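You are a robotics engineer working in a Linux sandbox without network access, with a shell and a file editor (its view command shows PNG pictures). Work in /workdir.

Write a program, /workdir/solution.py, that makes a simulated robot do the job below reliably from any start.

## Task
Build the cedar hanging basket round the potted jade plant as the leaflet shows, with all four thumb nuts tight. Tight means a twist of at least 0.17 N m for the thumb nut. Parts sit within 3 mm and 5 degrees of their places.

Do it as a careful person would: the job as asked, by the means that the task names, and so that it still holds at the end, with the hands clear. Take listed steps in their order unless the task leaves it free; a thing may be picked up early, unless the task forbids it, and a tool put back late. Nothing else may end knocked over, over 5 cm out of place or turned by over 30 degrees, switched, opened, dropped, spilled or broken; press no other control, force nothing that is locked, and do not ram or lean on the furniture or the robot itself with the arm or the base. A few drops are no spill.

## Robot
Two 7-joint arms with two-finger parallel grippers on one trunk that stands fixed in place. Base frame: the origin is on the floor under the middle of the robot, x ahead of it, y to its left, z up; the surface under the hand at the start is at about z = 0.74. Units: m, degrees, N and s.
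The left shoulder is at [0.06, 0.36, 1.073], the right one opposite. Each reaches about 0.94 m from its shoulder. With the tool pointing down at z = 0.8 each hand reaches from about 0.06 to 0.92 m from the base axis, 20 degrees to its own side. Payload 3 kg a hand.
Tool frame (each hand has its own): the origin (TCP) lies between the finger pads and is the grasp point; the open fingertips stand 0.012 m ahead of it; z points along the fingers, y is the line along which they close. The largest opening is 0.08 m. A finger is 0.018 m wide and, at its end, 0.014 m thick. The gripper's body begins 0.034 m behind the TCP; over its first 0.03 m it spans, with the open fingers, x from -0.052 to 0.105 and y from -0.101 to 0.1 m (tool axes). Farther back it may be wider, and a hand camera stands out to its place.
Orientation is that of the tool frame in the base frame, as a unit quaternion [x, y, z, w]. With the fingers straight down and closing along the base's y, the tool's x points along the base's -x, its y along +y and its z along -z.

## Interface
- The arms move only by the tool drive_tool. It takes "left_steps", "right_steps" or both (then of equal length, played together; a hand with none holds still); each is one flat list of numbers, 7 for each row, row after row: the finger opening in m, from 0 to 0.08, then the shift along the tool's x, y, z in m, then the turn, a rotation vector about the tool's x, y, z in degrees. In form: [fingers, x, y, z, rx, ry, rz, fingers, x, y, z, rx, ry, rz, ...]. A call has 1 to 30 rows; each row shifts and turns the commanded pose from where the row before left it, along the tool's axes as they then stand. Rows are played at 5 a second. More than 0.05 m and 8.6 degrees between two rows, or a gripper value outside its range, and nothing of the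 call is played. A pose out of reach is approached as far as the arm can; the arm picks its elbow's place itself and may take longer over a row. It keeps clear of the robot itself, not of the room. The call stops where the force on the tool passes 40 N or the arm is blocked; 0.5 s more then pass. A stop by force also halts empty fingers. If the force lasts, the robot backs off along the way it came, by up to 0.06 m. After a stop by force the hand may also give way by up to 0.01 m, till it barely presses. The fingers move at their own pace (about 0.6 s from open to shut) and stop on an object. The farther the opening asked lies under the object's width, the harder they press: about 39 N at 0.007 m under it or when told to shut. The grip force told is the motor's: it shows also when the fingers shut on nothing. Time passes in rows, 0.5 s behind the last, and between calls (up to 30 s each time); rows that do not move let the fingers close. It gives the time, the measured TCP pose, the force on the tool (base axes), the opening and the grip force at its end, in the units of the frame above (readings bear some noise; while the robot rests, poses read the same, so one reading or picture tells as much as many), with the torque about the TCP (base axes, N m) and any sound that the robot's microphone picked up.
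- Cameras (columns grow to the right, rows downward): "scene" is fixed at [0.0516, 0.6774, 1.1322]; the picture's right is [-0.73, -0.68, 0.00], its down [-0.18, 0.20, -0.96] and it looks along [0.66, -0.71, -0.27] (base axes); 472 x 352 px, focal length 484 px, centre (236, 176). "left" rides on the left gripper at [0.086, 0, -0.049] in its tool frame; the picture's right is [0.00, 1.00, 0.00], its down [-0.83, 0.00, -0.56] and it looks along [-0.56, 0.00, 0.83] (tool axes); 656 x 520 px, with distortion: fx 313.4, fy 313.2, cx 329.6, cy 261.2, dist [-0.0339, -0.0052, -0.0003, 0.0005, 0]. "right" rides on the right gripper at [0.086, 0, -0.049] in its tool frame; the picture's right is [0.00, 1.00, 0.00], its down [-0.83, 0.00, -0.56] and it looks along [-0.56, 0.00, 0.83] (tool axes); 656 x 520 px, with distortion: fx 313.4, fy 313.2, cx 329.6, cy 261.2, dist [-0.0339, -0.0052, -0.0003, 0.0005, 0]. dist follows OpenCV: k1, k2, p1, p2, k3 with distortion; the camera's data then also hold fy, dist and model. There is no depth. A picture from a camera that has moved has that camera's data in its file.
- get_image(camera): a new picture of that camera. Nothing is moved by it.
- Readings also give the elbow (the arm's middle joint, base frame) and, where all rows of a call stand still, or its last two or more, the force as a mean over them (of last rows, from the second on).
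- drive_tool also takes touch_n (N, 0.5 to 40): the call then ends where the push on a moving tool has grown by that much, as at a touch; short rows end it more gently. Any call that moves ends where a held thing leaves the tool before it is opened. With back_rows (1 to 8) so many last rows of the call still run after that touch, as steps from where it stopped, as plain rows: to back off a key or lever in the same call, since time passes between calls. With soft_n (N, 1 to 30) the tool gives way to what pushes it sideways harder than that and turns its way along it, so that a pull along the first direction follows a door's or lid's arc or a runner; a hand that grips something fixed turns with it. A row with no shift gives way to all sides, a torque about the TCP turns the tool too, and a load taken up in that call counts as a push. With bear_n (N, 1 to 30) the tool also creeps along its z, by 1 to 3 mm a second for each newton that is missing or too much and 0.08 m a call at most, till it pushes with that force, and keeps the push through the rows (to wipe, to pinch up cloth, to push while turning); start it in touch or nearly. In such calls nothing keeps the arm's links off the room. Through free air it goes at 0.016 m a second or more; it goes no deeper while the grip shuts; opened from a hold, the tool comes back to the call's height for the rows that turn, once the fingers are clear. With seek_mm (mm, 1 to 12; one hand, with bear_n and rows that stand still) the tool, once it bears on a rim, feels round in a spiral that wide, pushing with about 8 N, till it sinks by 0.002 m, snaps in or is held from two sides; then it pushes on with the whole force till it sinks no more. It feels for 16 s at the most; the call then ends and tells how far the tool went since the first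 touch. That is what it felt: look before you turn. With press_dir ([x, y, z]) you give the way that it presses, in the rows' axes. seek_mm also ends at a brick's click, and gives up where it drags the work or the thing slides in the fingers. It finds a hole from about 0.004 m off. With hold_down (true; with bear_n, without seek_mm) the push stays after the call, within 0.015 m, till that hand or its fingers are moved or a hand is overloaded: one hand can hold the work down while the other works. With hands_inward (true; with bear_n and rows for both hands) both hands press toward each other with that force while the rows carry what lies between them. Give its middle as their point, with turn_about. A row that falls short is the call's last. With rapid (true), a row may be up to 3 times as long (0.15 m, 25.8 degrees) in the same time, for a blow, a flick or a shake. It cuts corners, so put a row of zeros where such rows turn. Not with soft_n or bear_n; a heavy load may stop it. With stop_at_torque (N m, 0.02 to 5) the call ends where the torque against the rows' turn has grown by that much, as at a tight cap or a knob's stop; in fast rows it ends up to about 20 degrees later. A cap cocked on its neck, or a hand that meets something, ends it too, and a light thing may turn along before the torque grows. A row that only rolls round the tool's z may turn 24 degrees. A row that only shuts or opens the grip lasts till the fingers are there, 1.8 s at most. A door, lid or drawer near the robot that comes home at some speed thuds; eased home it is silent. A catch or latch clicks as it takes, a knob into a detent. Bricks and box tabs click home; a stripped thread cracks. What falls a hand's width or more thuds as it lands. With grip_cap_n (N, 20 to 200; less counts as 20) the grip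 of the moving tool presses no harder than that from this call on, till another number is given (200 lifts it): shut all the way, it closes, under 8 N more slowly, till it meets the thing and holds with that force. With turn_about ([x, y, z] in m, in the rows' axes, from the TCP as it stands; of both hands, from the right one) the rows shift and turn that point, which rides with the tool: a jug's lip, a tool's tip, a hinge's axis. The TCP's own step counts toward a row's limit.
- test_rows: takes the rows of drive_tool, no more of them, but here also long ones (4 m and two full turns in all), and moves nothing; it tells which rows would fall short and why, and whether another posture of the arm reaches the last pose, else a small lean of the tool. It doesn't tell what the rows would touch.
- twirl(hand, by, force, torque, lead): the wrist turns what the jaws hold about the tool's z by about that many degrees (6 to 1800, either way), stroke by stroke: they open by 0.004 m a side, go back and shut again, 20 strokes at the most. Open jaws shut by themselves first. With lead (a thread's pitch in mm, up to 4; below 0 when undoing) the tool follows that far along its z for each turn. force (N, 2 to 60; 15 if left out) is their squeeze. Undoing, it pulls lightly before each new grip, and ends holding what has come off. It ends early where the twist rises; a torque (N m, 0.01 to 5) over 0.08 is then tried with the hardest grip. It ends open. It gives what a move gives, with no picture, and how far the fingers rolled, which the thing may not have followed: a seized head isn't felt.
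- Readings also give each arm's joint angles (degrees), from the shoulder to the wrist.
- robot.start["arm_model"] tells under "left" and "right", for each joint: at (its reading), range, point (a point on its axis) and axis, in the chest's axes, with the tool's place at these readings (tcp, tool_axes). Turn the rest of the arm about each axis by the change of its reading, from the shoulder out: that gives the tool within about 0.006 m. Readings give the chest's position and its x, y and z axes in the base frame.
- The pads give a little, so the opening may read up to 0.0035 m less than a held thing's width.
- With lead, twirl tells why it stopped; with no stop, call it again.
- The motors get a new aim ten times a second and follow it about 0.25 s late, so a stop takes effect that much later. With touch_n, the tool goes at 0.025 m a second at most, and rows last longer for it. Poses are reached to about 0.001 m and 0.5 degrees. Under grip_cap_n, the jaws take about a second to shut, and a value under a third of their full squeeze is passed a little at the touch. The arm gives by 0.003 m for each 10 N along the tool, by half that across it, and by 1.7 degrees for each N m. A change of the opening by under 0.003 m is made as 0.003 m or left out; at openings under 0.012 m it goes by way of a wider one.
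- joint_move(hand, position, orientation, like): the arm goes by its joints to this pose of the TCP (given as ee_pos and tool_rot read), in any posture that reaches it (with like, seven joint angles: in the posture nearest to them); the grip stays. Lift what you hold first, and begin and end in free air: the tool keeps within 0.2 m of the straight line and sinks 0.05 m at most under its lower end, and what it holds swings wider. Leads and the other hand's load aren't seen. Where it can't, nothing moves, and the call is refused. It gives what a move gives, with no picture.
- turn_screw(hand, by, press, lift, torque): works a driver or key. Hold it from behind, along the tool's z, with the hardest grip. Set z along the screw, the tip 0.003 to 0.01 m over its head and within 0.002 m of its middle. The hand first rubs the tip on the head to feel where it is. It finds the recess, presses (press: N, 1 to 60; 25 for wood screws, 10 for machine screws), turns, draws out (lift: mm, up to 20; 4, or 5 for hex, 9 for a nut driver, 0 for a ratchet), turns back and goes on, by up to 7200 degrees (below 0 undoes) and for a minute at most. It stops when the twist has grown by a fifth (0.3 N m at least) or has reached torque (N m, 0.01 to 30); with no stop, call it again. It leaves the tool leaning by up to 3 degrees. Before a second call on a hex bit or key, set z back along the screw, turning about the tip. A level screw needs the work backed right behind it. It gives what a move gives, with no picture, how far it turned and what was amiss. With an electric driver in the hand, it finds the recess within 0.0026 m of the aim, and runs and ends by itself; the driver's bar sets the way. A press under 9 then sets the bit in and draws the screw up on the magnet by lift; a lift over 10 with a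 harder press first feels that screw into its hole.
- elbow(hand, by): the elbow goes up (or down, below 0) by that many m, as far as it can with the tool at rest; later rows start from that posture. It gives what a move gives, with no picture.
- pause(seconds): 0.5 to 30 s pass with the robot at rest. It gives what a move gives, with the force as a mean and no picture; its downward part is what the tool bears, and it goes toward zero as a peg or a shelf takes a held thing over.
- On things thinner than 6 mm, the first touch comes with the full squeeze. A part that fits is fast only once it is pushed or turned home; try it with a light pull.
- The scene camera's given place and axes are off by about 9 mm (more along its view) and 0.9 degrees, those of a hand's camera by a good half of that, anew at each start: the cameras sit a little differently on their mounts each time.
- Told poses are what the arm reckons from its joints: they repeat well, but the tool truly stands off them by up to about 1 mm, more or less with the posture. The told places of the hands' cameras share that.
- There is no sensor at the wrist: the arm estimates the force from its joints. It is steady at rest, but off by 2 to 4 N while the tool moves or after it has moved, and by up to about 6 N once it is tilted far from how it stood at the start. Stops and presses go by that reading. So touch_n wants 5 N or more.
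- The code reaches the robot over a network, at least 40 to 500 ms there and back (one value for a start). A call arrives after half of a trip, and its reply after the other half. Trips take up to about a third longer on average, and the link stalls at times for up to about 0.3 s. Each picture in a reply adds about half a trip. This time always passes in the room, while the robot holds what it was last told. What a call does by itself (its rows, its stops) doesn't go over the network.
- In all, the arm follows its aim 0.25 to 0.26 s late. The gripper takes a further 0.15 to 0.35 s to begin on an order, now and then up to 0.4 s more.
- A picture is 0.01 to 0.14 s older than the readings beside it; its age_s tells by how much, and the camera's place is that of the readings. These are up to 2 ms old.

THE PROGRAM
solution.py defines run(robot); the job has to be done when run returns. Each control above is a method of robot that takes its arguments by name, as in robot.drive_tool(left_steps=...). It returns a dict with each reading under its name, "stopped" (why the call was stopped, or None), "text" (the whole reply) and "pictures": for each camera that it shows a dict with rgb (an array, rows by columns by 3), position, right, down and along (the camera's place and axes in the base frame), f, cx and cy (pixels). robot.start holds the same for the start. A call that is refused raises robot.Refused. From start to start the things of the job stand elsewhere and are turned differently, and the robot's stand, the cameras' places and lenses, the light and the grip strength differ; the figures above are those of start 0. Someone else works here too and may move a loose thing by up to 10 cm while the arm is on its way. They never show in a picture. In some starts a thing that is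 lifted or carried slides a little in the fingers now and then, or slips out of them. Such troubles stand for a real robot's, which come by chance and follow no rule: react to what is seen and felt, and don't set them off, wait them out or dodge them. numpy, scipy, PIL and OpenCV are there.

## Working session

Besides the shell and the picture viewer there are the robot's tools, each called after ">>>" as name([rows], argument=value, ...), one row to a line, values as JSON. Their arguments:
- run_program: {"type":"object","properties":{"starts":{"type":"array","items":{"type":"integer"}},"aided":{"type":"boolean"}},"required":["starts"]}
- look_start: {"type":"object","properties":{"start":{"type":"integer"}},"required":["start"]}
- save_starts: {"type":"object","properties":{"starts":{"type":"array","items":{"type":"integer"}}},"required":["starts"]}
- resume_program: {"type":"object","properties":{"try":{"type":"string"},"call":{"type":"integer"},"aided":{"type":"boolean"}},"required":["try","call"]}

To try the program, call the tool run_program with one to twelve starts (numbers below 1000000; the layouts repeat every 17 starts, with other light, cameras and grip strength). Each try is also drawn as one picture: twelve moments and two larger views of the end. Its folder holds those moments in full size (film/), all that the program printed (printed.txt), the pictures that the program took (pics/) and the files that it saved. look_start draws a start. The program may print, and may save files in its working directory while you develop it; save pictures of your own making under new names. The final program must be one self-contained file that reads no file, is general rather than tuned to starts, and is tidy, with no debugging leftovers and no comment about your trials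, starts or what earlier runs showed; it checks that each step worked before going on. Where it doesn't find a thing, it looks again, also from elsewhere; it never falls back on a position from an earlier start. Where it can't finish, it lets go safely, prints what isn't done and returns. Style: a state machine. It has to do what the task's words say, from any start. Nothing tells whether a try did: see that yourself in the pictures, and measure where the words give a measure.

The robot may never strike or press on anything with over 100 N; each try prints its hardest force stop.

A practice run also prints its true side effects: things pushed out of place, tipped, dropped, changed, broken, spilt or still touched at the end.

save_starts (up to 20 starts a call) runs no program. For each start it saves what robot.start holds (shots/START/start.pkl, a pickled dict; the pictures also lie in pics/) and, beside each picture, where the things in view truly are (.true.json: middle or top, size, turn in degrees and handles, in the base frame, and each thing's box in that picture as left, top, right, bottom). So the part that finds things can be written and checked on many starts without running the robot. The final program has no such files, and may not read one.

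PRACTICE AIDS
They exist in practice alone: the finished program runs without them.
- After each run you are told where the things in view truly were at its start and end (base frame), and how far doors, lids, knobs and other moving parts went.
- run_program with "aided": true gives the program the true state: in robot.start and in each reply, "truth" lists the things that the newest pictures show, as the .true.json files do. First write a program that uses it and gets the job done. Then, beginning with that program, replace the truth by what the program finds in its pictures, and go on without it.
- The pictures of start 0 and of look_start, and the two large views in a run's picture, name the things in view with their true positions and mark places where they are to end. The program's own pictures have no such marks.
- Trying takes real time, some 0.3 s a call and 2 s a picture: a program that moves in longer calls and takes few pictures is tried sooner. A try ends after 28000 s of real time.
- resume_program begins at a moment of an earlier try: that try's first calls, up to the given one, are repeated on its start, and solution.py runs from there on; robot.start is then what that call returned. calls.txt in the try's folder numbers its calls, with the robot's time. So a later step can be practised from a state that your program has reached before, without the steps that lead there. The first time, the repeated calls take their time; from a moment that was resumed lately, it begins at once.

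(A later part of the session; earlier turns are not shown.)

>>> run_program(starts=[6004,6005,6006,6007,6008,6009,6010,6011,6012,6013])

```text
start 6004: the program ran to its end; ended at 2137 s after 957 calls; force stops 0; side effects: none; picture: runs/050_start6004/film.png
truly, at the start (base frame, m): basket floor middle [0.706, -0.125, 0.793], turned -96.0 degrees; cedar slat middle [0.478, 0.127, 0.75], turned 157.0 degrees; cedar slat middle [0.629, 0.177, 0.75], turned -94.0 degrees; cedar slat middle [0.688, 0.117, 0.75], turned -90.0 degrees; cedar slat middle [0.751, 0.132, 0.75], turned -91.0 degrees; cedar slat middle [0.793, 0.105, 0.75], turned 89.0 degrees; cedar slat middle [0.835, 0.127, 0.75], turned -90.0 degrees; potted jade plant middle [0.485, -0.338, 0.818], turned -8.0 degrees; basket hanger middle [0.775, -0.48, 0.862], turned -180.0 degrees; thumb nut middle [0.524, -0.087, 0.748], turned 22.0 degrees; thumb nut middle [0.791, -0.271, 0.748], turned -96.0 degrees; thumb nut middle [0.829, -0.349, 0.748], turned 143.0 degrees; thumb nut middle [0.521, -0.206, 0.748], turned 18.0 degrees; young elephant ear middle [0.59, 0.461, 0.872], turned 0.0 degrees; young money tree middle [0.705, 0.46, 0.856], turned 0.0 degrees; nursery pack middle [0.705, 0.47, 0.777], turned -90.0 degrees
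truly, at the end (base frame, m): basket floor middle [0.566, -0.119, 0.793], turned -100.0 degrees; cedar slat middle [0.645, -0.134, 0.782], turned 80.0 degrees; cedar slat middle [0.581, -0.041, 0.802], turned -10.0 degrees; cedar slat middle [0.487, -0.104, 0.782], turned -100.0 degrees; cedar slat middle [0.553, -0.197, 0.802], turned -10.0 degrees; cedar slat middle [0.488, -0.104, 0.822], turned 80.0 degrees; cedar slat middle [0.645, -0.133, 0.822], turned -100.0 degrees; potted jade plant middle [0.567, -0.12, 0.83], turned -99.0 degrees; basket hanger middle [0.567, -0.12, 0.953], turned -100.0 degrees; thumb nut middle [0.502, -0.026, 0.843], turned -24.0 degrees; thumb nut middle [0.631, -0.212, 0.843], turned -66.0 degrees; thumb nut middle [0.473, -0.183, 0.843], turned 129.0 degrees; thumb nut middle [0.66, -0.055, 0.843], turned -126.0 degrees; young elephant ear middle [0.59, 0.461, 0.872], turned 0.0 degrees; young money tree middle [0.705, 0.46, 0.856], turned 0.0 degrees; nursery pack middle [0.705, 0.47, 0.777], turned -90.0 degrees
Trouble (put the nuts on and tighten them): the nut does not sit on its rod

start 6005: the program ran to its end; ended at 2036 s after 982 calls; force stops 0; side effects: none; picture: runs/050_start6005/film.png
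truly, at the start (base frame, m): basket floor middle [0.721, -0.159, 0.793], turned -89.0 degrees; cedar slat middle [0.391, 0.066, 0.75], turned -92.0 degrees; cedar slat middle [0.511, 0.12, 0.75], turned 110.0 degrees; cedar slat middle [0.609, 0.091, 0.75], turned 89.0 degrees; cedar slat middle [0.715, 0.173, 0.75], turned -85.0 degrees; cedar slat middle [0.78, 0.155, 0.75], turned -82.0 degrees; cedar slat middle [0.835, 0.127, 0.75], turned -89.0 degrees; potted jade plant middle [0.596, -0.378, 0.818], turned 115.0 degrees; basket hanger middle [0.891, -0.41, 0.862], turned 166.0 degrees; thumb nut middle [0.583, -0.279, 0.748], turned 96.0 degrees; thumb nut middle [0.583, -0.196, 0.748], turned -65.0 degrees; thumb nut middle [0.495, -0.067, 0.748], turned 133.0 degrees; thumb nut middle [0.551, -0.031, 0.748], turned -62.0 degrees; young elephant ear middle [0.59, 0.461, 0.872], turned 0.0 degrees; young money tree middle [0.705, 0.46, 0.856], turned 0.0 degrees; nursery pack middle [0.705, 0.47, 0.777], turned -90.0 degrees
truly, at the end (base frame, m): basket floor middle [0.566, -0.118, 0.793], turned -89.0 degrees; cedar slat middle [0.486, -0.118, 0.782], turned -89.0 degrees; cedar slat middle [0.646, -0.116, 0.782], turned 91.0 degrees; cedar slat middle [0.565, -0.037, 0.802], turned 1.0 degrees; cedar slat middle [0.567, -0.197, 0.802], turned -179.0 degrees; cedar slat middle [0.486, -0.118, 0.822], turned -89.0 degrees; cedar slat middle [0.645, -0.116, 0.822], turned -89.0 degrees; potted jade plant middle [0.566, -0.117, 0.83], turned 92.0 degrees; basket hanger middle [0.567, -0.118, 0.953], turned 91.0 degrees; thumb nut middle [0.647, -0.196, 0.843], turned 75.0 degrees; thumb nut middle [0.487, -0.199, 0.843], turned -99.0 degrees; thumb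 nut middle [0.485, -0.039, 0.843], turned 148.0 degrees; thumb nut middle [0.645, -0.037, 0.843], turned -111.0 degrees; young elephant ear middle [0.59, 0.461, 0.872], turned 0.0 degrees; nursery pack middle [0.705, 0.47, 0.777], turned -90.0 degrees
Trouble (bring the basket's floor within reach): the nut is not where it should be
Trouble (put the hanger on the rods): the hanger does not sit in its seat

start 6006: the program ran to its end; ended at 1928 s after 988 calls; force stops 0; side effects: none; picture: runs/050_start6006/film.png
truly, at the start (base frame, m): basket floor middle [0.71, -0.127, 0.793], turned -93.0 degrees; cedar slat middle [0.419, 0.006, 0.75], turned 47.0 degrees; cedar slat middle [0.567, 0.11, 0.75], turned -113.0 degrees; cedar slat middle [0.69, 0.106, 0.75], turned -92.0 degrees; cedar slat middle [0.731, 0.135, 0.75], turned -88.0 degrees; cedar slat middle [0.783, 0.174, 0.75], turned -83.0 degrees; cedar slat middle [0.837, 0.135, 0.75], turned -89.0 degrees; potted jade plant middle [0.579, -0.317, 0.818], turned -100.0 degrees; basket hanger middle [0.709, -0.502, 0.862], turned -88.0 degrees; thumb nut middle [0.542, -0.149, 0.748], turned -171.0 degrees; thumb nut middle [0.449, -0.112, 0.748], turned -143.0 degrees; thumb nut middle [0.692, -0.315, 0.748], turned -162.0 degrees; thumb nut middle [0.574, -0.212, 0.748], turned 18.0 degrees; young elephant ear middle [0.59, 0.461, 0.872], turned 0.0 degrees; young money tree middle [0.705, 0.46, 0.856], turned 0.0 degrees; nursery pack middle [0.705, 0.47, 0.777], turned -90.0 degrees
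truly, at the end (base frame, m): basket floor middle [0.521, -0.031, 0.793], turned -98.0 degrees; cedar slat middle [0.442, -0.021, 0.782], turned 82.0 degrees; cedar slat middle [0.601, -0.042, 0.782], turned -98.0 degrees; cedar slat middle [0.511, -0.11, 0.802], turned 172.0 degrees; cedar slat middle [0.601, -0.042, 0.822], turned -98.0 degrees; cedar slat middle [0.533, 0.048, 0.802], turned -8.0 degrees; cedar slat middle [0.442, -0.02, 0.822], turned 82.0 degrees; potted jade plant middle [0.521, -0.031, 0.83], turned -96.0 degrees; basket hanger middle [0.521, -0.032, 0.953], turned -98.0 degrees; thumb nut middle [0.612, 0.037, 0.843], turned 148.0 degrees; thumb nut middle [0.453, 0.059, 0.843], turned -141.0 degrees; thumb nut middle [0.589, -0.121, 0.843], turned 148.0 degrees; thumb nut middle [0.431, -0.099, 0.843], turned -12.0 degrees; moss pole middle [0.645, 0.588, 0.857], turned -90.0 degrees; watering stake middle [0.585, 0.588, 0.808], turned -90.0 degrees; young elephant ear middle [0.59, 0.461, 0.872], turned 0.0 degrees
Trouble (stack the slats): the slat is not where it should be

start 6007: the program ran to its end; ended at 3533 s after 1983 calls; force stops 0; side effects: none; picture: runs/050_start6007/film.png
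truly, at the start (base frame, m): basket floor middle [0.731, -0.135, 0.793], turned -90.0 degrees; cedar slat middle [0.44, 0.128, 0.75], turned 143.0 degrees; cedar slat middle [0.589, 0.128, 0.75], turned -85.0 degrees; cedar slat middle [0.706, 0.218, 0.75], turned 87.0 degrees; cedar slat middle [0.545, -0.152, 0.75], turned 83.0 degrees; cedar slat middle [0.771, 0.085, 0.75], turned -81.0 degrees; cedar slat middle [0.837, 0.162, 0.75], turned -86.0 degrees; potted jade plant middle [0.46, -0.352, 0.818], turned -180.0 degrees; basket hanger middle [0.78, -0.478, 0.862], turned 66.0 degrees; thumb nut middle [0.648, 0.223, 0.748], turned 88.0 degrees; thumb nut middle [0.759, -0.27, 0.748], turned 161.0 degrees; thumb nut middle [0.828, -0.311, 0.748], turned -52.0 degrees; thumb nut middle [0.663, -0.285, 0.748], turned -113.0 degrees; young elephant ear middle [0.59, 0.461, 0.872], turned 0.0 degrees; young money tree middle [0.705, 0.46, 0.856], turned 0.0 degrees; nursery pack middle [0.705, 0.47, 0.777], turned -90.0 degrees
truly, at the end (base frame, m): basket floor middle [0.451, -0.018, 0.793], turned -94.0 degrees; cedar slat middle [0.531, -0.023, 0.782], turned 86.0 degrees; cedar slat middle [0.372, -0.013, 0.782], turned -93.0 degrees; cedar slat middle [0.457, 0.061, 0.802], turned -4.0 degrees; cedar slat middle [0.447, -0.098, 0.802], turned 176.0 degrees; cedar slat middle [0.372, -0.013, 0.822], turned 86.0 degrees; cedar slat middle [0.532, -0.024, 0.822], turned -94.0 degrees; potted jade plant middle [0.452, -0.017, 0.83], turned 87.0 degrees; basket hanger middle [0.452, -0.019, 0.953], turned 86.0 degrees; thumb nut middle [0.537, 0.056, 0.843], turned 52.0 degrees; thumb nut middle [0.688, -0.063, 0.753], turned 179.0 degrees; thumb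 nut middle [0.377, 0.067, 0.843], turned -89.0 degrees; thumb nut middle [0.526, -0.103, 0.843], turned -128.0 degrees; moss pole middle [0.645, 0.588, 0.857], turned -90.0 degrees; watering stake middle [0.585, 0.588, 0.808], turned -90.0 degrees; young elephant ear middle [0.59, 0.461, 0.872], turned 0.0 degrees
Trouble (stack the slats): the slat has slid in the hand
Trouble (put the nuts on and tighten them): the right hand was stopped: stopped in row 16 (right hand): the held thing left the tool; the commanded pose is now the measured one
Trouble (put the nuts on and tighten them): the way to the nut is not free
Trouble (put the nuts on and tighten them): no way to take the nut
Trouble (put the nuts on and tighten them): the way to the nut is not free
Trouble (put the nuts on and tighten them): no way to take the nut
Trouble (put the nuts on and tighten them): no way to take the nut
Trouble (put the nuts on and tighten them): no way to take the nut
Trouble (put the nuts on and tighten them): the nut lies otherwise than was thought
Trouble (turn fallen parts the right way up): the way to the nut is not free
Trouble (turn fallen parts the right way up): the way to the nut is not free
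Trouble (turn fallen parts the right way up): no way to turn the nut the right way up
Trouble (turn fallen parts the right way up): no way to turn the nut the right way up
Trouble (turn fallen parts the right way up): no way to turn the nut the right way up
Trouble (turn fallen parts the right way up): no way to turn the nut the right way up
Trouble (turn fallen parts the right way up): no way to turn the nut the right way up
Trouble (turn fallen parts the right way up): no way to turn the nut the right way up
Trouble (turn fallen parts the right way up): no way to turn the nut the right way up
Trouble (turn fallen parts the right way up): no way to turn the nut the right way up
Trouble (turn fallen parts the right way up): no way to turn the nut the right way up
Trouble (turn fallen parts the right way up): no way to turn the nut the right way up
Trouble (turn fallen parts the right way up): no way to turn the nut the right way up
Trouble (turn fallen parts the right way up): the way to the nut is not free
Trouble (turn fallen parts the right way up): no way to turn the nut the right way up
Trouble (turn fallen parts the right way up): no way to turn the nut the right way up
Not done: 1 x nut not built in
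Not done: 1 x nut not tight

start 6008: the program ran to its end; ended at 2299 s after 1197 calls; force stops 0; side effects: none; picture: runs/050_start6008/film.png
truly, at the start (base frame, m): basket floor middle [0.729, -0.102, 0.793], turned -90.0 degrees; cedar slat middle [0.575, 0.135, 0.75], turned -88.0 degrees; cedar slat middle [0.624, 0.116, 0.75], turned -89.0 degrees; cedar slat middle [0.682, 0.151, 0.75], turned -91.0 degrees; cedar slat middle [0.733, 0.121, 0.75], turned -87.0 degrees; cedar slat middle [0.789, 0.129, 0.75], turned -88.0 degrees; cedar slat middle [0.841, 0.149, 0.75], turned -93.0 degrees; potted jade plant middle [0.626, -0.338, 0.818], turned 115.0 degrees; basket hanger middle [0.908, -0.423, 0.862], turned 98.0 degrees; thumb nut middle [0.529, 0.113, 0.748], turned -163.0 degrees; thumb nut middle [0.553, 0.004, 0.748], turned -102.0 degrees; thumb nut middle [0.584, -0.148, 0.748], turned 51.0 degrees; thumb nut middle [0.561, -0.204, 0.748], turned -88.0 degrees; young elephant ear middle [0.59, 0.461, 0.872], turned 0.0 degrees; young money tree middle [0.705, 0.46, 0.856], turned 0.0 degrees; nursery pack middle [0.705, 0.47, 0.777], turned -90.0 degrees
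truly, at the end (base frame, m): basket floor middle [0.531, -0.115, 0.793], turned -104.0 degrees; cedar slat middle [0.551, -0.038, 0.802], turned -14.0 degrees; cedar slat middle [0.454, -0.095, 0.782], turned -104.0 degrees; cedar slat middle [0.609, -0.135, 0.782], turned -104.0 degrees; cedar slat middle [0.513, -0.193, 0.802], turned 166.0 degrees; cedar slat middle [0.454, -0.096, 0.822], turned -104.0 degrees; cedar slat middle [0.609, -0.135, 0.822], turned -104.0 degrees; potted jade plant middle [0.532, -0.115, 0.83], turned 75.0 degrees; basket hanger middle [0.531, -0.116, 0.953], turned 76.0 degrees; thumb nut middle [0.59, -0.212, 0.843], turned 174.0 degrees; thumb nut middle [0.628, -0.057, 0.843], turned -159.0 degrees; thumb nut middle [0.473, -0.018, 0.843], turned 66.0 degrees; thumb nut middle [0.434, -0.173, 0.843], turned -79.0 degrees; moss pole middle [0.645, 0.588, 0.857], turned -90.0 degrees; watering stake middle [0.585, 0.588, 0.808], turned -90.0 degrees; young elephant ear middle [0.59, 0.461, 0.872], turned 0.0 degrees
Trouble (bring the basket's floor within reach): the right hand was stopped: stopped in row 3 (right hand): the held thing left the tool; the commanded pose is now the measured one
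Trouble (stack the slats): the slat does not sit in its seat
Trouble (stack the slats): the left hand was stopped: stopped in row 7 (left hand): the held thing left the tool; the commanded pose is now the measured one
Trouble (put the hanger on the rods): the hanger has slid in the hand
Trouble (free the hands): the hanger is not where it should be

start 6009: the program ran to its end; ended at 2013 s after 1037 calls; force stops 0; side effects: none; picture: runs/050_start6009/film.png
truly, at the start (base frame, m): basket floor middle [0.793, -0.178, 0.793], turned -88.0 degrees; cedar slat middle [0.767, -0.049, 0.75], turned -180.0 degrees; cedar slat middle [0.655, 0.196, 0.75], turned -92.0 degrees; cedar slat middle [0.519, -0.004, 0.75], turned -45.0 degrees; cedar slat middle [0.751, 0.105, 0.75], turned -82.0 degrees; cedar slat middle [0.834, 0.165, 0.75], turned 88.0 degrees; cedar slat middle [0.903, 0.092, 0.75], turned -87.0 degrees; potted jade plant middle [0.539, -0.403, 0.818], turned -114.0 degrees; basket hanger middle [0.807, -0.505, 0.862], turned 103.0 degrees; thumb nut middle [0.865, -0.36, 0.748], turned 56.0 degrees; thumb nut middle [0.632, -0.092, 0.748], turned -107.0 degrees; thumb nut middle [0.657, -0.269, 0.748], turned -59.0 degrees; thumb nut middle [0.625, -0.2, 0.748], turned 60.0 degrees; young elephant ear middle [0.64, 0.411, 0.872], turned 0.0 degrees; young money tree middle [0.755, 0.41, 0.856], turned 0.0 degrees; nursery pack middle [0.755, 0.42, 0.777], turned -90.0 degrees
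truly, at the end (base frame, m): basket floor middle [0.537, -0.054, 0.793], turned -102.0 degrees; cedar slat middle [0.522, -0.132, 0.802], turned 168.0 degrees; cedar slat middle [0.615, -0.07, 0.782], turned -102.0 degrees; cedar slat middle [0.459, -0.037, 0.782], turned -102.0 degrees; cedar slat middle [0.554, 0.024, 0.802], turned -12.0 degrees; cedar slat middle [0.616, -0.07, 0.822], turned 78.0 degrees; cedar slat middle [0.459, -0.038, 0.822], turned -102.0 degrees; potted jade plant middle [0.539, -0.053, 0.83], turned -101.0 degrees; basket hanger middle [0.538, -0.055, 0.953], turned 78.0 degrees; thumb nut middle [0.443, -0.116, 0.843], turned 37.0 degrees; thumb nut middle [0.475, 0.041, 0.843], turned -175.0 degrees; thumb nut middle [0.632, 0.008, 0.843], turned 8.0 degrees; thumb nut middle [0.599, -0.149, 0.843], turned 33.0 degrees; moss pole middle [0.695, 0.538, 0.857], turned -90.0 degrees; watering stake middle [0.635, 0.538, 0.808], turned -90.0 degrees; young elephant ear middle [0.64, 0.411, 0.872], turned 0.0 degrees
Trouble (set the plant in the ring): the plant is not where it should be

start 6010: the program ran to its end; ended at 2259 s after 1039 calls; force stops 0; side effects: none; picture: runs/050_start6010/film.png
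truly, at the start (base frame, m): basket floor middle [0.753, -0.099, 0.793], turned 91.0 degrees; cedar slat middle [0.56, 0.243, 0.75], turned 78.0 degrees; cedar slat middle [0.667, 0.13, 0.75], turned -96.0 degrees; cedar slat middle [0.455, 0.067, 0.75], turned -6.0 degrees; cedar slat middle [0.728, 0.169, 0.75], turned -95.0 degrees; cedar slat middle [0.782, 0.155, 0.75], turned -96.0 degrees; cedar slat middle [0.84, 0.14, 0.75], turned -83.0 degrees; potted jade plant middle [0.516, -0.292, 0.818], turned 86.0 degrees; basket hanger middle [0.858, -0.436, 0.862], turned 63.0 degrees; thumb nut middle [0.564, -0.042, 0.748], turned 171.0 degrees; thumb nut middle [0.658, -0.311, 0.748], turned 68.0 degrees; thumb nut middle [0.521, -0.159, 0.748], turned -15.0 degrees; thumb nut middle [0.615, -0.104, 0.748], turned -91.0 degrees; young elephant ear middle [0.59, 0.511, 0.872], turned 0.0 degrees; young money tree middle [0.705, 0.51, 0.856], turned 0.0 degrees; nursery pack middle [0.705, 0.52, 0.777], turned -90.0 degrees
truly, at the end (base frame, m): basket floor middle [0.548, -0.057, 0.793], turned 79.0 degrees; cedar slat middle [0.562, 0.021, 0.802], turned -10.0 degrees; cedar slat middle [0.534, -0.136, 0.802], turned 170.0 degrees; cedar slat middle [0.47, -0.042, 0.782], turned -100.0 degrees; cedar slat middle [0.627, -0.072, 0.782], turned -101.0 degrees; cedar slat middle [0.627, -0.072, 0.822], turned -100.0 degrees; cedar slat middle [0.47, -0.043, 0.822], turned 79.0 degrees; potted jade plant middle [0.549, -0.056, 0.83], turned 80.0 degrees; basket hanger middle [0.548, -0.058, 0.953], turned -100.0 degrees; thumb nut middle [0.641, 0.007, 0.843], turned 111.0 degrees; thumb nut middle [0.612, -0.151, 0.843], turned 49.0 degrees; thumb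 nut middle [0.454, -0.121, 0.843], turned -41.0 degrees; thumb nut middle [0.484, 0.036, 0.843], turned -157.0 degrees; young elephant ear middle [0.59, 0.511, 0.872], turned 0.0 degrees; young money tree middle [0.705, 0.51, 0.856], turned 0.0 degrees; nursery pack middle [0.705, 0.52, 0.777], turned -90.0 degrees
Trouble (stack the slats): the left hand was stopped: stopped in row 10 (left hand): the held thing left the tool; the commanded pose is now the measured one

start 6011: the program ran to its end; ended at 2025 s after 1003 calls; force stops 0; side effects: none; picture: runs/050_start6011/film.png
truly, at the start (base frame, m): basket floor middle [0.704, -0.114, 0.793], turned 168.0 degrees; cedar slat middle [0.546, 0.203, 0.75], turned 91.0 degrees; cedar slat middle [0.446, 0.058, 0.75], turned 114.0 degrees; cedar slat middle [0.672, 0.14, 0.75], turned -93.0 degrees; cedar slat middle [0.732, 0.15, 0.75], turned -93.0 degrees; cedar slat middle [0.78, 0.122, 0.75], turned -90.0 degrees; cedar slat middle [0.826, 0.148, 0.75], turned -86.0 degrees; potted jade plant middle [0.512, -0.374, 0.818], turned 46.0 degrees; basket hanger middle [0.88, -0.435, 0.862], turned -89.0 degrees; thumb nut middle [0.615, 0.132, 0.748], turned 134.0 degrees; thumb nut middle [0.748, -0.304, 0.748], turned -12.0 degrees; thumb nut middle [0.492, -0.068, 0.748], turned 84.0 degrees; thumb nut middle [0.659, -0.287, 0.748], turned -41.0 degrees; young elephant ear middle [0.59, 0.461, 0.872], turned 0.0 degrees; young money tree middle [0.705, 0.46, 0.856], turned 0.0 degrees; nursery pack middle [0.705, 0.47, 0.777], turned -90.0 degrees
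truly, at the end (base frame, m): basket floor middle [0.565, -0.114, 0.793], turned 179.0 degrees; cedar slat middle [0.486, -0.114, 0.802], turned 89.0 degrees; cedar slat middle [0.565, -0.033, 0.782], turned -1.0 degrees; cedar slat middle [0.565, -0.193, 0.782], turned 179.0 degrees; cedar slat middle [0.646, -0.114, 0.802], turned -91.0 degrees; cedar slat middle [0.566, -0.035, 0.822], turned 179.0 degrees; cedar slat middle [0.565, -0.193, 0.822], turned 179.0 degrees; potted jade plant middle [0.567, -0.114, 0.83], turned 0.0 degrees; basket hanger middle [0.566, -0.114, 0.953], turned 179.0 degrees; thumb nut middle [0.646, -0.035, 0.843], turned 90.0 degrees; thumb nut middle [0.484, -0.193, 0.843], turned -35.0 degrees; thumb nut middle [0.486, -0.033, 0.843], turned 62.0 degrees; thumb nut middle [0.644, -0.195, 0.843], turned -63.0 degrees; moss pole middle [0.645, 0.588, 0.857], turned -90.0 degrees; watering stake middle [0.585, 0.588, 0.808], turned -90.0 degrees; young elephant ear middle [0.59, 0.461, 0.872], turned 0.0 degrees
Trouble (set the plant in the ring): the plant is not where it should be
Trouble (put the nuts on and tighten them): the nut does not sit on its rod

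start 6012: the program ran to its end; ended at 1899 s after 950 calls; force stops 0; side effects: none; picture: runs/050_start6012/film.png
truly, at the start (base frame, m): basket floor middle [0.755, -0.105, 0.793], turned -86.0 degrees; cedar slat middle [0.462, -0.009, 0.75], turned 143.0 degrees; cedar slat middle [0.604, 0.043, 0.75], turned -84.0 degrees; cedar slat middle [0.674, 0.187, 0.75], turned 81.0 degrees; cedar slat middle [0.731, 0.135, 0.75], turned -88.0 degrees; cedar slat middle [0.79, 0.118, 0.75], turned -93.0 degrees; cedar slat middle [0.836, 0.177, 0.75], turned -90.0 degrees; potted jade plant middle [0.573, -0.301, 0.818], turned -99.0 degrees; basket hanger middle [0.8, -0.458, 0.862], turned -79.0 degrees; thumb nut middle [0.546, 0.159, 0.748], turned 52.0 degrees; thumb nut middle [0.48, -0.121, 0.748], turned 147.0 degrees; thumb nut middle [0.568, -0.134, 0.748], turned -169.0 degrees; thumb nut middle [0.598, -0.403, 0.748], turned -161.0 degrees; young elephant ear middle [0.59, 0.461, 0.872], turned 0.0 degrees; young money tree middle [0.705, 0.46, 0.856], turned 0.0 degrees; moss pole middle [0.645, 0.588, 0.857], turned -90.0 degrees
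truly, at the end (base frame, m): basket floor middle [0.552, -0.057, 0.793], turned -100.0 degrees; cedar slat middle [0.474, -0.044, 0.782], turned 80.0 degrees; cedar slat middle [0.566, 0.022, 0.802], turned -10.0 degrees; cedar slat middle [0.539, -0.135, 0.802], turned -10.0 degrees; cedar slat middle [0.631, -0.071, 0.782], turned -99.0 degrees; cedar slat middle [0.631, -0.07, 0.822], turned -100.0 degrees; cedar slat middle [0.474, -0.044, 0.822], turned -100.0 degrees; potted jade plant middle [0.552, -0.056, 0.83], turned -99.0 degrees; basket hanger middle [0.552, -0.058, 0.953], turned -100.0 degrees; thumb nut middle [0.644, 0.009, 0.843], turned 21.0 degrees; thumb nut middle [0.618, -0.149, 0.843], turned 124.0 degrees; thumb nut middle [0.486, 0.035, 0.843], turned 176.0 degrees; thumb nut middle [0.46, -0.122, 0.843], turned -174.0 degrees; moss pole middle [0.645, 0.588, 0.857], turned -90.0 degrees; watering stake middle [0.585, 0.588, 0.808], turned -90.0 degrees; young elephant ear middle [0.59, 0.461, 0.872], turned 0.0 degrees
Trouble (bring the basket's floor within reach): the nut is not where it should be

start 6013: the program ran to its end; ended at 1858 s after 917 calls; force stops 0; side effects: none; picture: runs/050_start6013/film.png
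truly, at the start (base frame, m): basket floor middle [0.75, -0.13, 0.793], turned -90.0 degrees; cedar slat middle [0.592, 0.176, 0.75], turned -89.0 degrees; cedar slat middle [0.46, 0.184, 0.75], turned -62.0 degrees; cedar slat middle [0.594, 0.016, 0.75], turned -2.0 degrees; cedar slat middle [0.73, 0.148, 0.75], turned -81.0 degrees; cedar slat middle [0.794, 0.133, 0.75], turned -89.0 degrees; cedar slat middle [0.849, 0.168, 0.75], turned -84.0 degrees; potted jade plant middle [0.536, -0.237, 0.818], turned -34.0 degrees; basket hanger middle [0.752, -0.417, 0.862], turned 9.0 degrees; thumb nut middle [0.675, 0.202, 0.748], turned 10.0 degrees; thumb nut middle [0.6, -0.052, 0.748], turned -22.0 degrees; thumb nut middle [0.43, -0.304, 0.748], turned 157.0 degrees; thumb nut middle [0.797, -0.274, 0.748], turned 30.0 degrees; young elephant ear middle [0.59, 0.461, 0.872], turned 0.0 degrees; young money tree middle [0.705, 0.46, 0.856], turned 0.0 degrees; nursery pack middle [0.705, 0.47, 0.777], turned -90.0 degrees
truly, at the end (base frame, m): basket floor middle [0.528, -0.137, 0.793], turned -100.0 degrees; cedar slat middle [0.542, -0.059, 0.802], turned -10.0 degrees; cedar slat middle [0.606, -0.151, 0.782], turned -100.0 degrees; cedar slat middle [0.449, -0.122, 0.782], turned -100.0 degrees; cedar slat middle [0.513, -0.216, 0.802], turned 170.0 degrees; cedar slat middle [0.449, -0.122, 0.822], turned -100.0 degrees; cedar slat middle [0.607, -0.151, 0.822], turned -100.0 degrees; potted jade plant middle [0.528, -0.137, 0.83], turned -99.0 degrees; basket hanger middle [0.528, -0.138, 0.953], turned 80.0 degrees; thumb nut middle [0.463, -0.044, 0.843], turned -38.0 degrees; thumb nut middle [0.621, -0.073, 0.843], turned -56.0 degrees;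 thumb nut middle [0.592, -0.23, 0.843], turned 125.0 degrees; thumb nut middle [0.435, -0.202, 0.843], turned -2.0 degrees; moss pole middle [0.645, 0.588, 0.857], turned -90.0 degrees; watering stake middle [0.585, 0.588, 0.808], turned -90.0 degrees; young elephant ear middle [0.59, 0.461, 0.872], turned 0.0 degrees
```

View /workdir/runs/050_start6007/film.png

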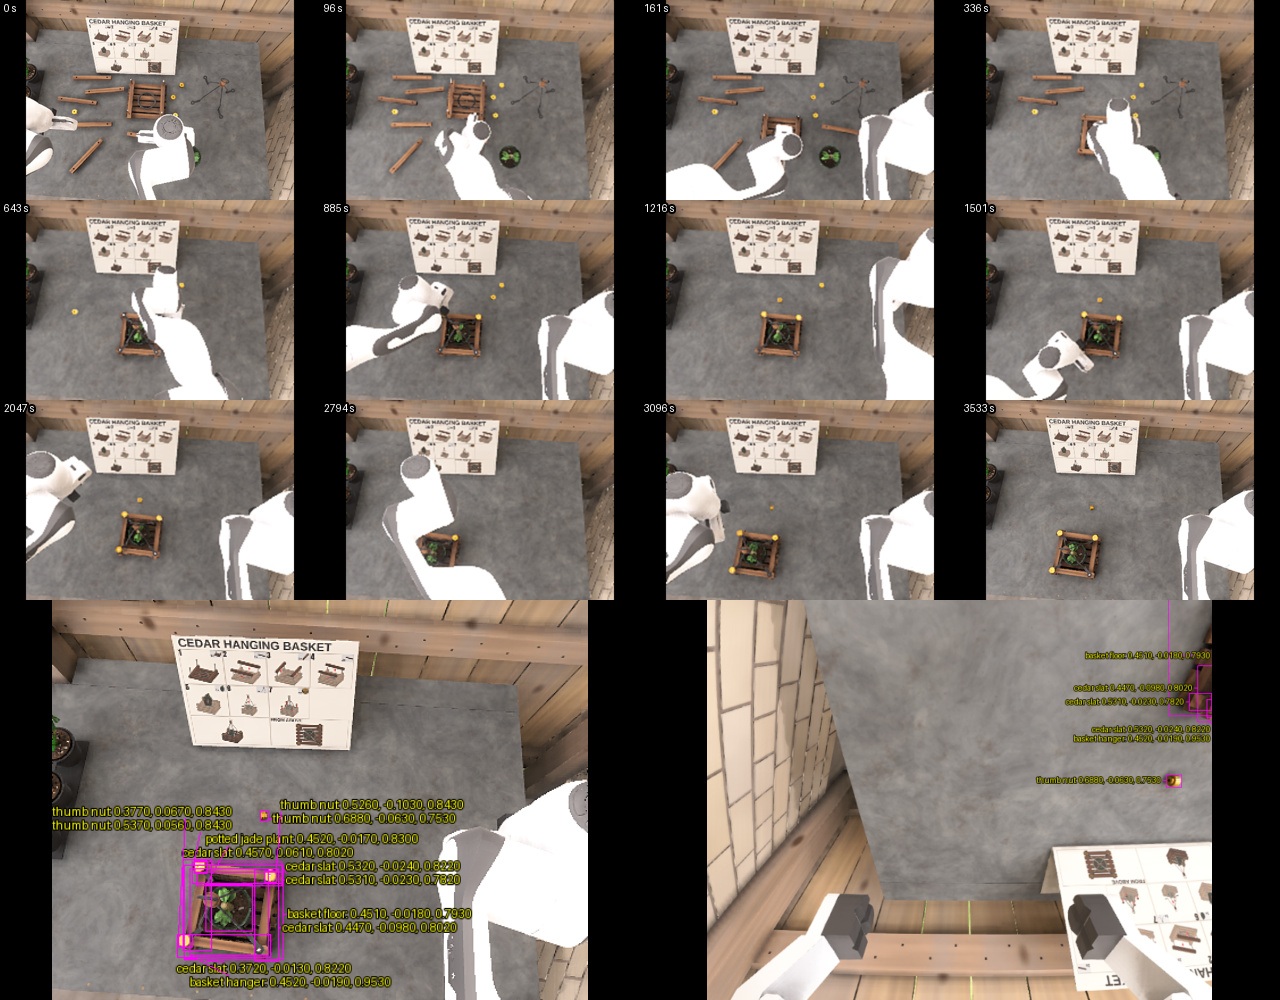

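```bash
cd /workdir; ls runs/050_start6007; ls runs/050_start6007/pics | wc -l; ls runs/050_start6007/pics | sed -n '1,6p'; head -5 runs/050_start6007/calls.txt | cut -c1-250; grep -n "left the tool" runs/050_start6007/calls.txt | cut -c1-250; cat src/26_world.py | sed -n 150,400p
```

```text
calls.txt
film
film.png
pics
printed.txt
solution.py
1190
000_left.json
000_left.png
000_right.json
000_right.png
000_scene.json
000_scene.png
1 3.2 s drive_tool
2 4.2 s joint_move
3 5.6 s drive_tool
4 7.3 s drive_tool
5 9.3 s drive_tool
        if arm.load.shape is SLAT:
            asides = [outward, 0.7 * outward, -outward]
        if arm.load.shape is NUT:
            side = over.R[:, 1] * np.copysign(1, over.R[:, 1] @ (arm.pose.p - over.p))
            asides = [way * length * side + out * unit(outward)
                      for length, out in ((0.05, 0.04), (0.035, 0), (0.02, 0)) for way in (1, -1)]
        room = self.room(arm.load)
        tools = sorted(map(over.shifted, asides), key=lambda tool: tool(arm.load.place.p)[0] < NEAREST + 0.07)
        return next((tool for tool in tools if self.access(arm, tool, arm.width, room) == []
                     and room.clear(thing_hull(arm.load.shape, tool @ arm.load.place))), over)

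    # ------------------------------------------------------------ single moves

    def strain(self, arm, tool):
        posture = arm.chain.posture(tool)
        return 3 * max(0.0, 0.08 - posture.spare) + abs(posture.roll - arm.chain.roll_range.mean()) / 1500

    def grips(self, thing, uses):
        """The ways to reach for a thing where it is, as (cost, arm, grip). One that was tried there before costs more."""
        tried = [(arm, grip) for arm, grip, place in self.attempts if np.linalg.norm(place - thing.pose.p) < 0.008]
        tools = [(grip, thing.pose @ grip.pose) for grip in GRIPS[thing.shape] if grip.use in uses]
        found = [(grip.cost + self.strain(arm, tool) + abs(tool.R[2, 1]) + 0.3 * tried.count((arm, grip)), arm, grip)
                 for (grip, tool), arm in product(tools, self.arms) if arm.chain.reaches(tool)]
        return sorted(found, key=lambda entry: entry[0])

    def transfer(self, things, goals, uses):
        """The best move of one of the things to one of the poses that goals(arm, grip) gives, or None."""
        options = []
        for thing in things:
            for cost, arm, grip in self.grips(thing, uses):
                options += [(cost + self.strain(arm, goal @ grip.pose) + thing.pose.gap(goal)[0] + thing.pose.gap(goal)[1] / 900,
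                             Move(arm, thing, grip, goal, None))
                            for goal in goals(arm, grip) if arm.chain.reaches(goal @ grip.pose)]
        options.sort(key=lambda option: option[0])
        rooms, best = {}, None
        for margin in (0.0015, 0.0):
            for _, move in options:
                if move.thing not in rooms:
                    rooms[move.thing] = self.room(move.thing)
                blockers = []
                for pose in (move.thing.pose, move.goal):
                    met = self.access(move.arm, pose @ move.grip.pose, move.grip.opening, rooms[move.thing], margin)
                    blockers = None if met is None else blockers + [thing for thing in met if thing not in blockers]
                    if blockers is None or best and len(blockers) >= len(best.blockers):
                        break
                else:
                    best = move._replace(blockers=blockers)
                    if not blockers:
                        return best
        return best

    def spots(self, thing, kept, axes=None):
        """Poses for a thing on the bare table outside the cells `kept`, the nearest first; upright unless axes are given."""
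        taken = ~self.free | kept | footprint([Thing(FLOOR, self.goal or self.floor.pose)], 0.11 if thing.shape.tall else 0.03)
        for other in self.things:
            if other is not thing:
                wide = thing.shape.tall and other.shape.tall or PLANT in (thing.shape, other.shape)
                taken = taken | footprint([other], 0.05 if wide else 0.028)
        turns = range(-150, 181, 30)
        if axes is None:
            axes = spin("z", thing.pose.yaw)
            if thing.upright or not thing.shape.tall:
                turns = {SLAT: range(-90, 91, 30), HANGER: (-30, 0, 30), PLANT: (-45, 0, 45, 90)}.get(thing.shape, (0,))
        found = []
        for turn in turns:
            turned = lying(thing.shape, spin("z", turn) @ axes, thing.pose.p, self.level)
            outline = stencil(thing.shape, turned.R, growth=0.005).astype(np.float32)
            overlap = cv2.filter2D(taken.astype(np.float32), -1, outline)
            places = GRID[::12, ::12][overlap[::12, ::12] < 0.5]
            far = [np.linalg.norm(places - arm.chain.shoulder[:2], axis=1) > 0.76 for arm in self.arms]
            costs = np.linalg.norm(places - turned.p[:2], axis=1) + turned.gap(thing.pose)[1] / 1000 + 0.08 * np.any(far, 0)
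            found += [(cost, Pose([*place, turned.p[2]], turned.R))
                      for cost, place, out in zip(costs, places, np.all(far, 0)) if not out]
        return [pose for _, pose in sorted(found, key=lambda entry: entry[0])]

    def landing(self, shape, pose):
        """How a part comes to lie when it is let go on the table in a pose."""
        axes = spin("z", pose.yaw) if Thing(shape, pose).upright else pose.R
        if shape is NUT and 30 < pose.tilt < 150:
            axes = spin("z", bearing(pose.R[:, 2])) @ spin("y", min(NUT_TILTS, key=lambda tilt: abs(tilt - pose.tilt)))
        return lying(shape, axes, pose.p, self.level)

    def holds(self, thing, uses, room, count=8):
        """The cheapest few (arm, grip) that nothing hinders."""
        found = []
        for margin in (0.0015, 0.0):
            for _, arm, grip in self.grips(thing, uses):
                if len(found) < count and self.access(arm, thing.pose @ grip.pose, grip.opening, room, margin) == []:
                    found.append((arm, grip))
            if found:
                break
        return found

    def shift(self, thing, kept, good=None):
        """A move of a thing to the nearest good spot outside the cells `kept`, or None."""
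        holds, room = self.holds(thing, (Use.BUILD, Use.CARRY), self.room(thing)), self.later_room(thing)
        good = good or (lambda pose: self.holds(Thing(thing.shape, pose), (Use.BUILD,), room, 1))
        for spot in self.spots(thing, kept)[:400] if holds else []:
            for arm, grip in holds:
                if self.access(arm, spot @ grip.pose, grip.opening + 0.006, room, 0.003) == []:
                    if good(spot):
                        return Move(arm, thing, grip, spot, [])
                    break
        return None

    def rake(self, thing, good=lambda pose: True, room=None):
        """A move that draws a slat nearer, to the first good place or else as far as it goes; or None."""
        room, best = room or self.room(thing), None
        for arm, grip in self.holds(thing, (Use.RAKE,), room, 4):
            way = unit(at_height(-(thing.pose @ grip.pose).R[:, 2], 0))
            if way @ unit(arm.chain.shoulder - thing.pose.p) < 0.3:
                continue
            for length in np.arange(0.01, 0.13, 0.01):
                goal = thing.pose.shifted(length * way)
                if (self.access(arm, goal @ grip.pose, grip.opening, room) != []
                        or not room.clear(thing_hull(SLAT, goal, 0.015 * (length > 0.02)))):
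                    break
                if length > 0.025 and good(goal.shifted(-0.01 * way)):
                    return Move(arm, thing, grip, goal, [])
                if length > 0.045 and (best is None or best.grip is grip and length < 0.075):
                    best = Move(arm, thing, grip, goal, [])
        return best

    def make_way(self, blockers, kept):
        """A move that gets one of these things out of the cells `kept`, or else frees one of them; or None."""
        for thing in sorted(blockers, key=lambda thing: thing.pose.p[0]):
            move = self.shift(thing, kept)
            if move:
                return move
        for thing in blockers:
            blocked = self.transfer([thing], lambda arm, grip: [thing.pose], (Use.BUILD, Use.CARRY))
            for other in blocked.blockers if blocked else []:
                move = self.shift(other, kept | around(thing.pose.p, 0.14))
                if move:
                    return move
        return next(filter(None, map(self.rake, blockers)), None)

    def toward(self, things, goals):
        """The next move toward building one of the things in: that move itself, or one that prepares it."""
        direct = self.transfer(things, goals, (Use.BUILD,))
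        if direct and not direct.blockers:
            return direct, True
        if direct:
            kept = around((direct.thing.pose @ direct.grip.pose).p, 0.13) | around(direct.goal.p, 0.13)
            move = self.make_way(direct.blockers, kept)
            if move:
                return move, False
        for thing in sorted(things, key=lambda thing: thing.pose.p[0]):
            def good(pose):
                old, thing.pose = thing.pose, pose
                move = self.transfer([thing], goals, (Use.BUILD,))
                thing.pose = old
                return move and not move.blockers

            raked = self.rake(thing, good)
            move = raked if raked and good(raked.goal) else self.shift(thing, False, good) or raked
            if move:
                return move, False
        move = self.make_way(things, around(self.floor.pose.p, 0.15))
        move = move or self.tug(lambda: any(self.holds(thing, (Use.BUILD, Use.CARRY), self.room(thing), 1) for thing in things))
        if move is None:
            raise Trouble("no way to take the %s" % things[0].shape.name)
        return move, False

    def tug(self, freed):
        """A move that draws the basket away by one of its rods, so far that freed() holds; or None."""
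        start, whole, others = self.floor.pose, self.room(), self.room(self.floor, *self.built())
        for length, seat in product((0.05, 0.08, 0.11, 0.14), SEATS[NUT]):
            way = [start.shifted(part * length * unit(start.R @ at_height(seat.p, 0))) for part in (0.5, 1)]
            if not others.clear([hull for pose in way for hull in thing_hull(FLOOR, pose, 0.002)]):
                continue
            self.floor.pose = way[-1]
            helps = freed() and (not self.built() or self.workable(way[-1], SHORT_STROKE))
            self.floor.pose = start
            width = NUT_WIDTH if seat not in self.open_seats(NUT) else ROD_WIDTH
            for arm, turn, pitch in product(self.arms, (0, 20, -20, 40, -40), NUT_PITCHES) if helps else []:
                grip = Grip(Use.TUG, Pose(seat.p) @ nut_grip(bearing(-seat.p) + turn, pitch).pose, NUT_OPENING, width, 0.0)
                if (arm.chain.reaches(start @ grip.pose) and whole.clear(arm_hulls(arm, start @ grip.pose, grip.opening)[1:])
                        and all(self.access(arm, pose @ grip.pose, grip.opening, others) == [] for pose in way)):
                    return Move(arm, self.floor, grip, way[-1], [])
        return None

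    # ------------------------------------------------------------ parts that have fallen

    def perched(self, part):
        """Whether a part is a slat that lies or leans on something."""
        on_end = abs(part.pose.R[2, 0]) > 0.99 and part.pose.p[2] < self.level + 0.105
        return part.loose and part.shape is SLAT and part.pose.p[2] > self.level + 0.0135 and not on_end

    def lay_flat(self, slat, good):
        """A move that lays a slat on a good spot of the table, with that face up that is uppermost now; or None."""
        pose = slat.pose @ rolled(180 * (slat.pose.R[2, 1:].sum() < 0))
        roll = rolled(-90 * (pose.R[2, 1] > pose.R[2, 2]))
        slat.pose = pose @ roll
        move = self.shift(slat, False, lambda spot: good(spot @ roll.inverse())) if slat.pose.tilt < 60 else None
        slat.pose = pose
        return move and move._replace(grip=move.grip._replace(use=Use.CARRY, pose=roll @ move.grip.pose),
                                      goal=move.goal @ roll.inverse())

    def swings(self, part, room):
        """The swings that suit the way a part lies, as (arm, swing, the loose things in the way)."""
        for swing in SWINGS.get(part.shape, []):
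            tool = part.pose @ swing.grip.pose
            if swing.before[2] @ part.pose.R[2] > {SLAT: 0.75, NUT: 0.95, PLANT: 0.99}[part.shape]:
                for arm in sorted(self.arms, key=lambda arm: self.strain(arm, tool)):
                    met = self.access(arm, tool, swing.grip.opening, room)
                    if met is not None:
                        yield arm, swing, met

    def toward_upright(self, part):
        """The next move toward getting a part to lie on the table the right way up."""
        room, later = self.room(part), self.later_room(part)

        def good(spot):
            landed = Thing(part.shape, self.landing(part.shape, spot))
            if landed.upright:
                return self.holds(landed, (Use.BUILD,), later, 1)
            return any(swing.helps and not met for _, swing, met in self.swings(landed, room))

        move = (self.perched(part) and self.lay_flat(part, good)
                or (part.shape.tall or part.shape is NUT and part.pose.tilt < 60) and self.shift(part, False))
        if move:
            return move
        options = list(self.swings(part, room))
        free = [[(arm, swing) for arm, swing, met in options if not met and swing.helps == helps] for helps in (True, False)]
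        backings = (0, BACKING / 2, BACKING) if part.shape is PLANT else (0,)
        for arm, swing in free[0][:6] + free[1][:4]:
            for spot in self.spots(part, False, swing.after)[:1500]:
                spot = spot.raised(0.002 * (part.shape is NUT))
                tools = [backed(spot @ swing.grip.pose, by) for by in backings]
                if all(self.access(arm, tool, swing.grip.opening, room, 0.003) == [] for tool in tools) and good(spot):
                    return Move(arm, part, swing.grip, spot, [])
        move = self.lay_flat(part, good) if part.shape is SLAT and not self.perched(part) else None
        move = move or self.make_way(min([met for _, _, met in options if met], key=len, default=[]), around(part.pose.p, 0.14))
        move = move or self.tug(lambda: any(not met for _, _, met in self.swings(part, self.room(part))))
        if move is None:
            raise Trouble("no way to turn the %s the right way up" % part.shape.name)
        return move

    def nut_goals(self, seat, strokes):
        """The nut is set on its rod halfway through a stroke."""
        def goals(arm, grip):
            poses = [Pose(self.floor.pose(seat.p), tool_axes(stroke.middle, stroke.pitch) @ grip.pose.R.T)
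                     for stroke in strokes if stroke.arm is arm]
            return [pose for pose in poses if pose.tilt < 1]
        return goals

    def seat_goals(self, shape):
        poses = [self.floor.pose @ seat @ flat_pose(0, 0, 0, yaw) for seat in self.open_seats(shape) for yaw in (0, 180)]
        return lambda arm, grip: poses
```

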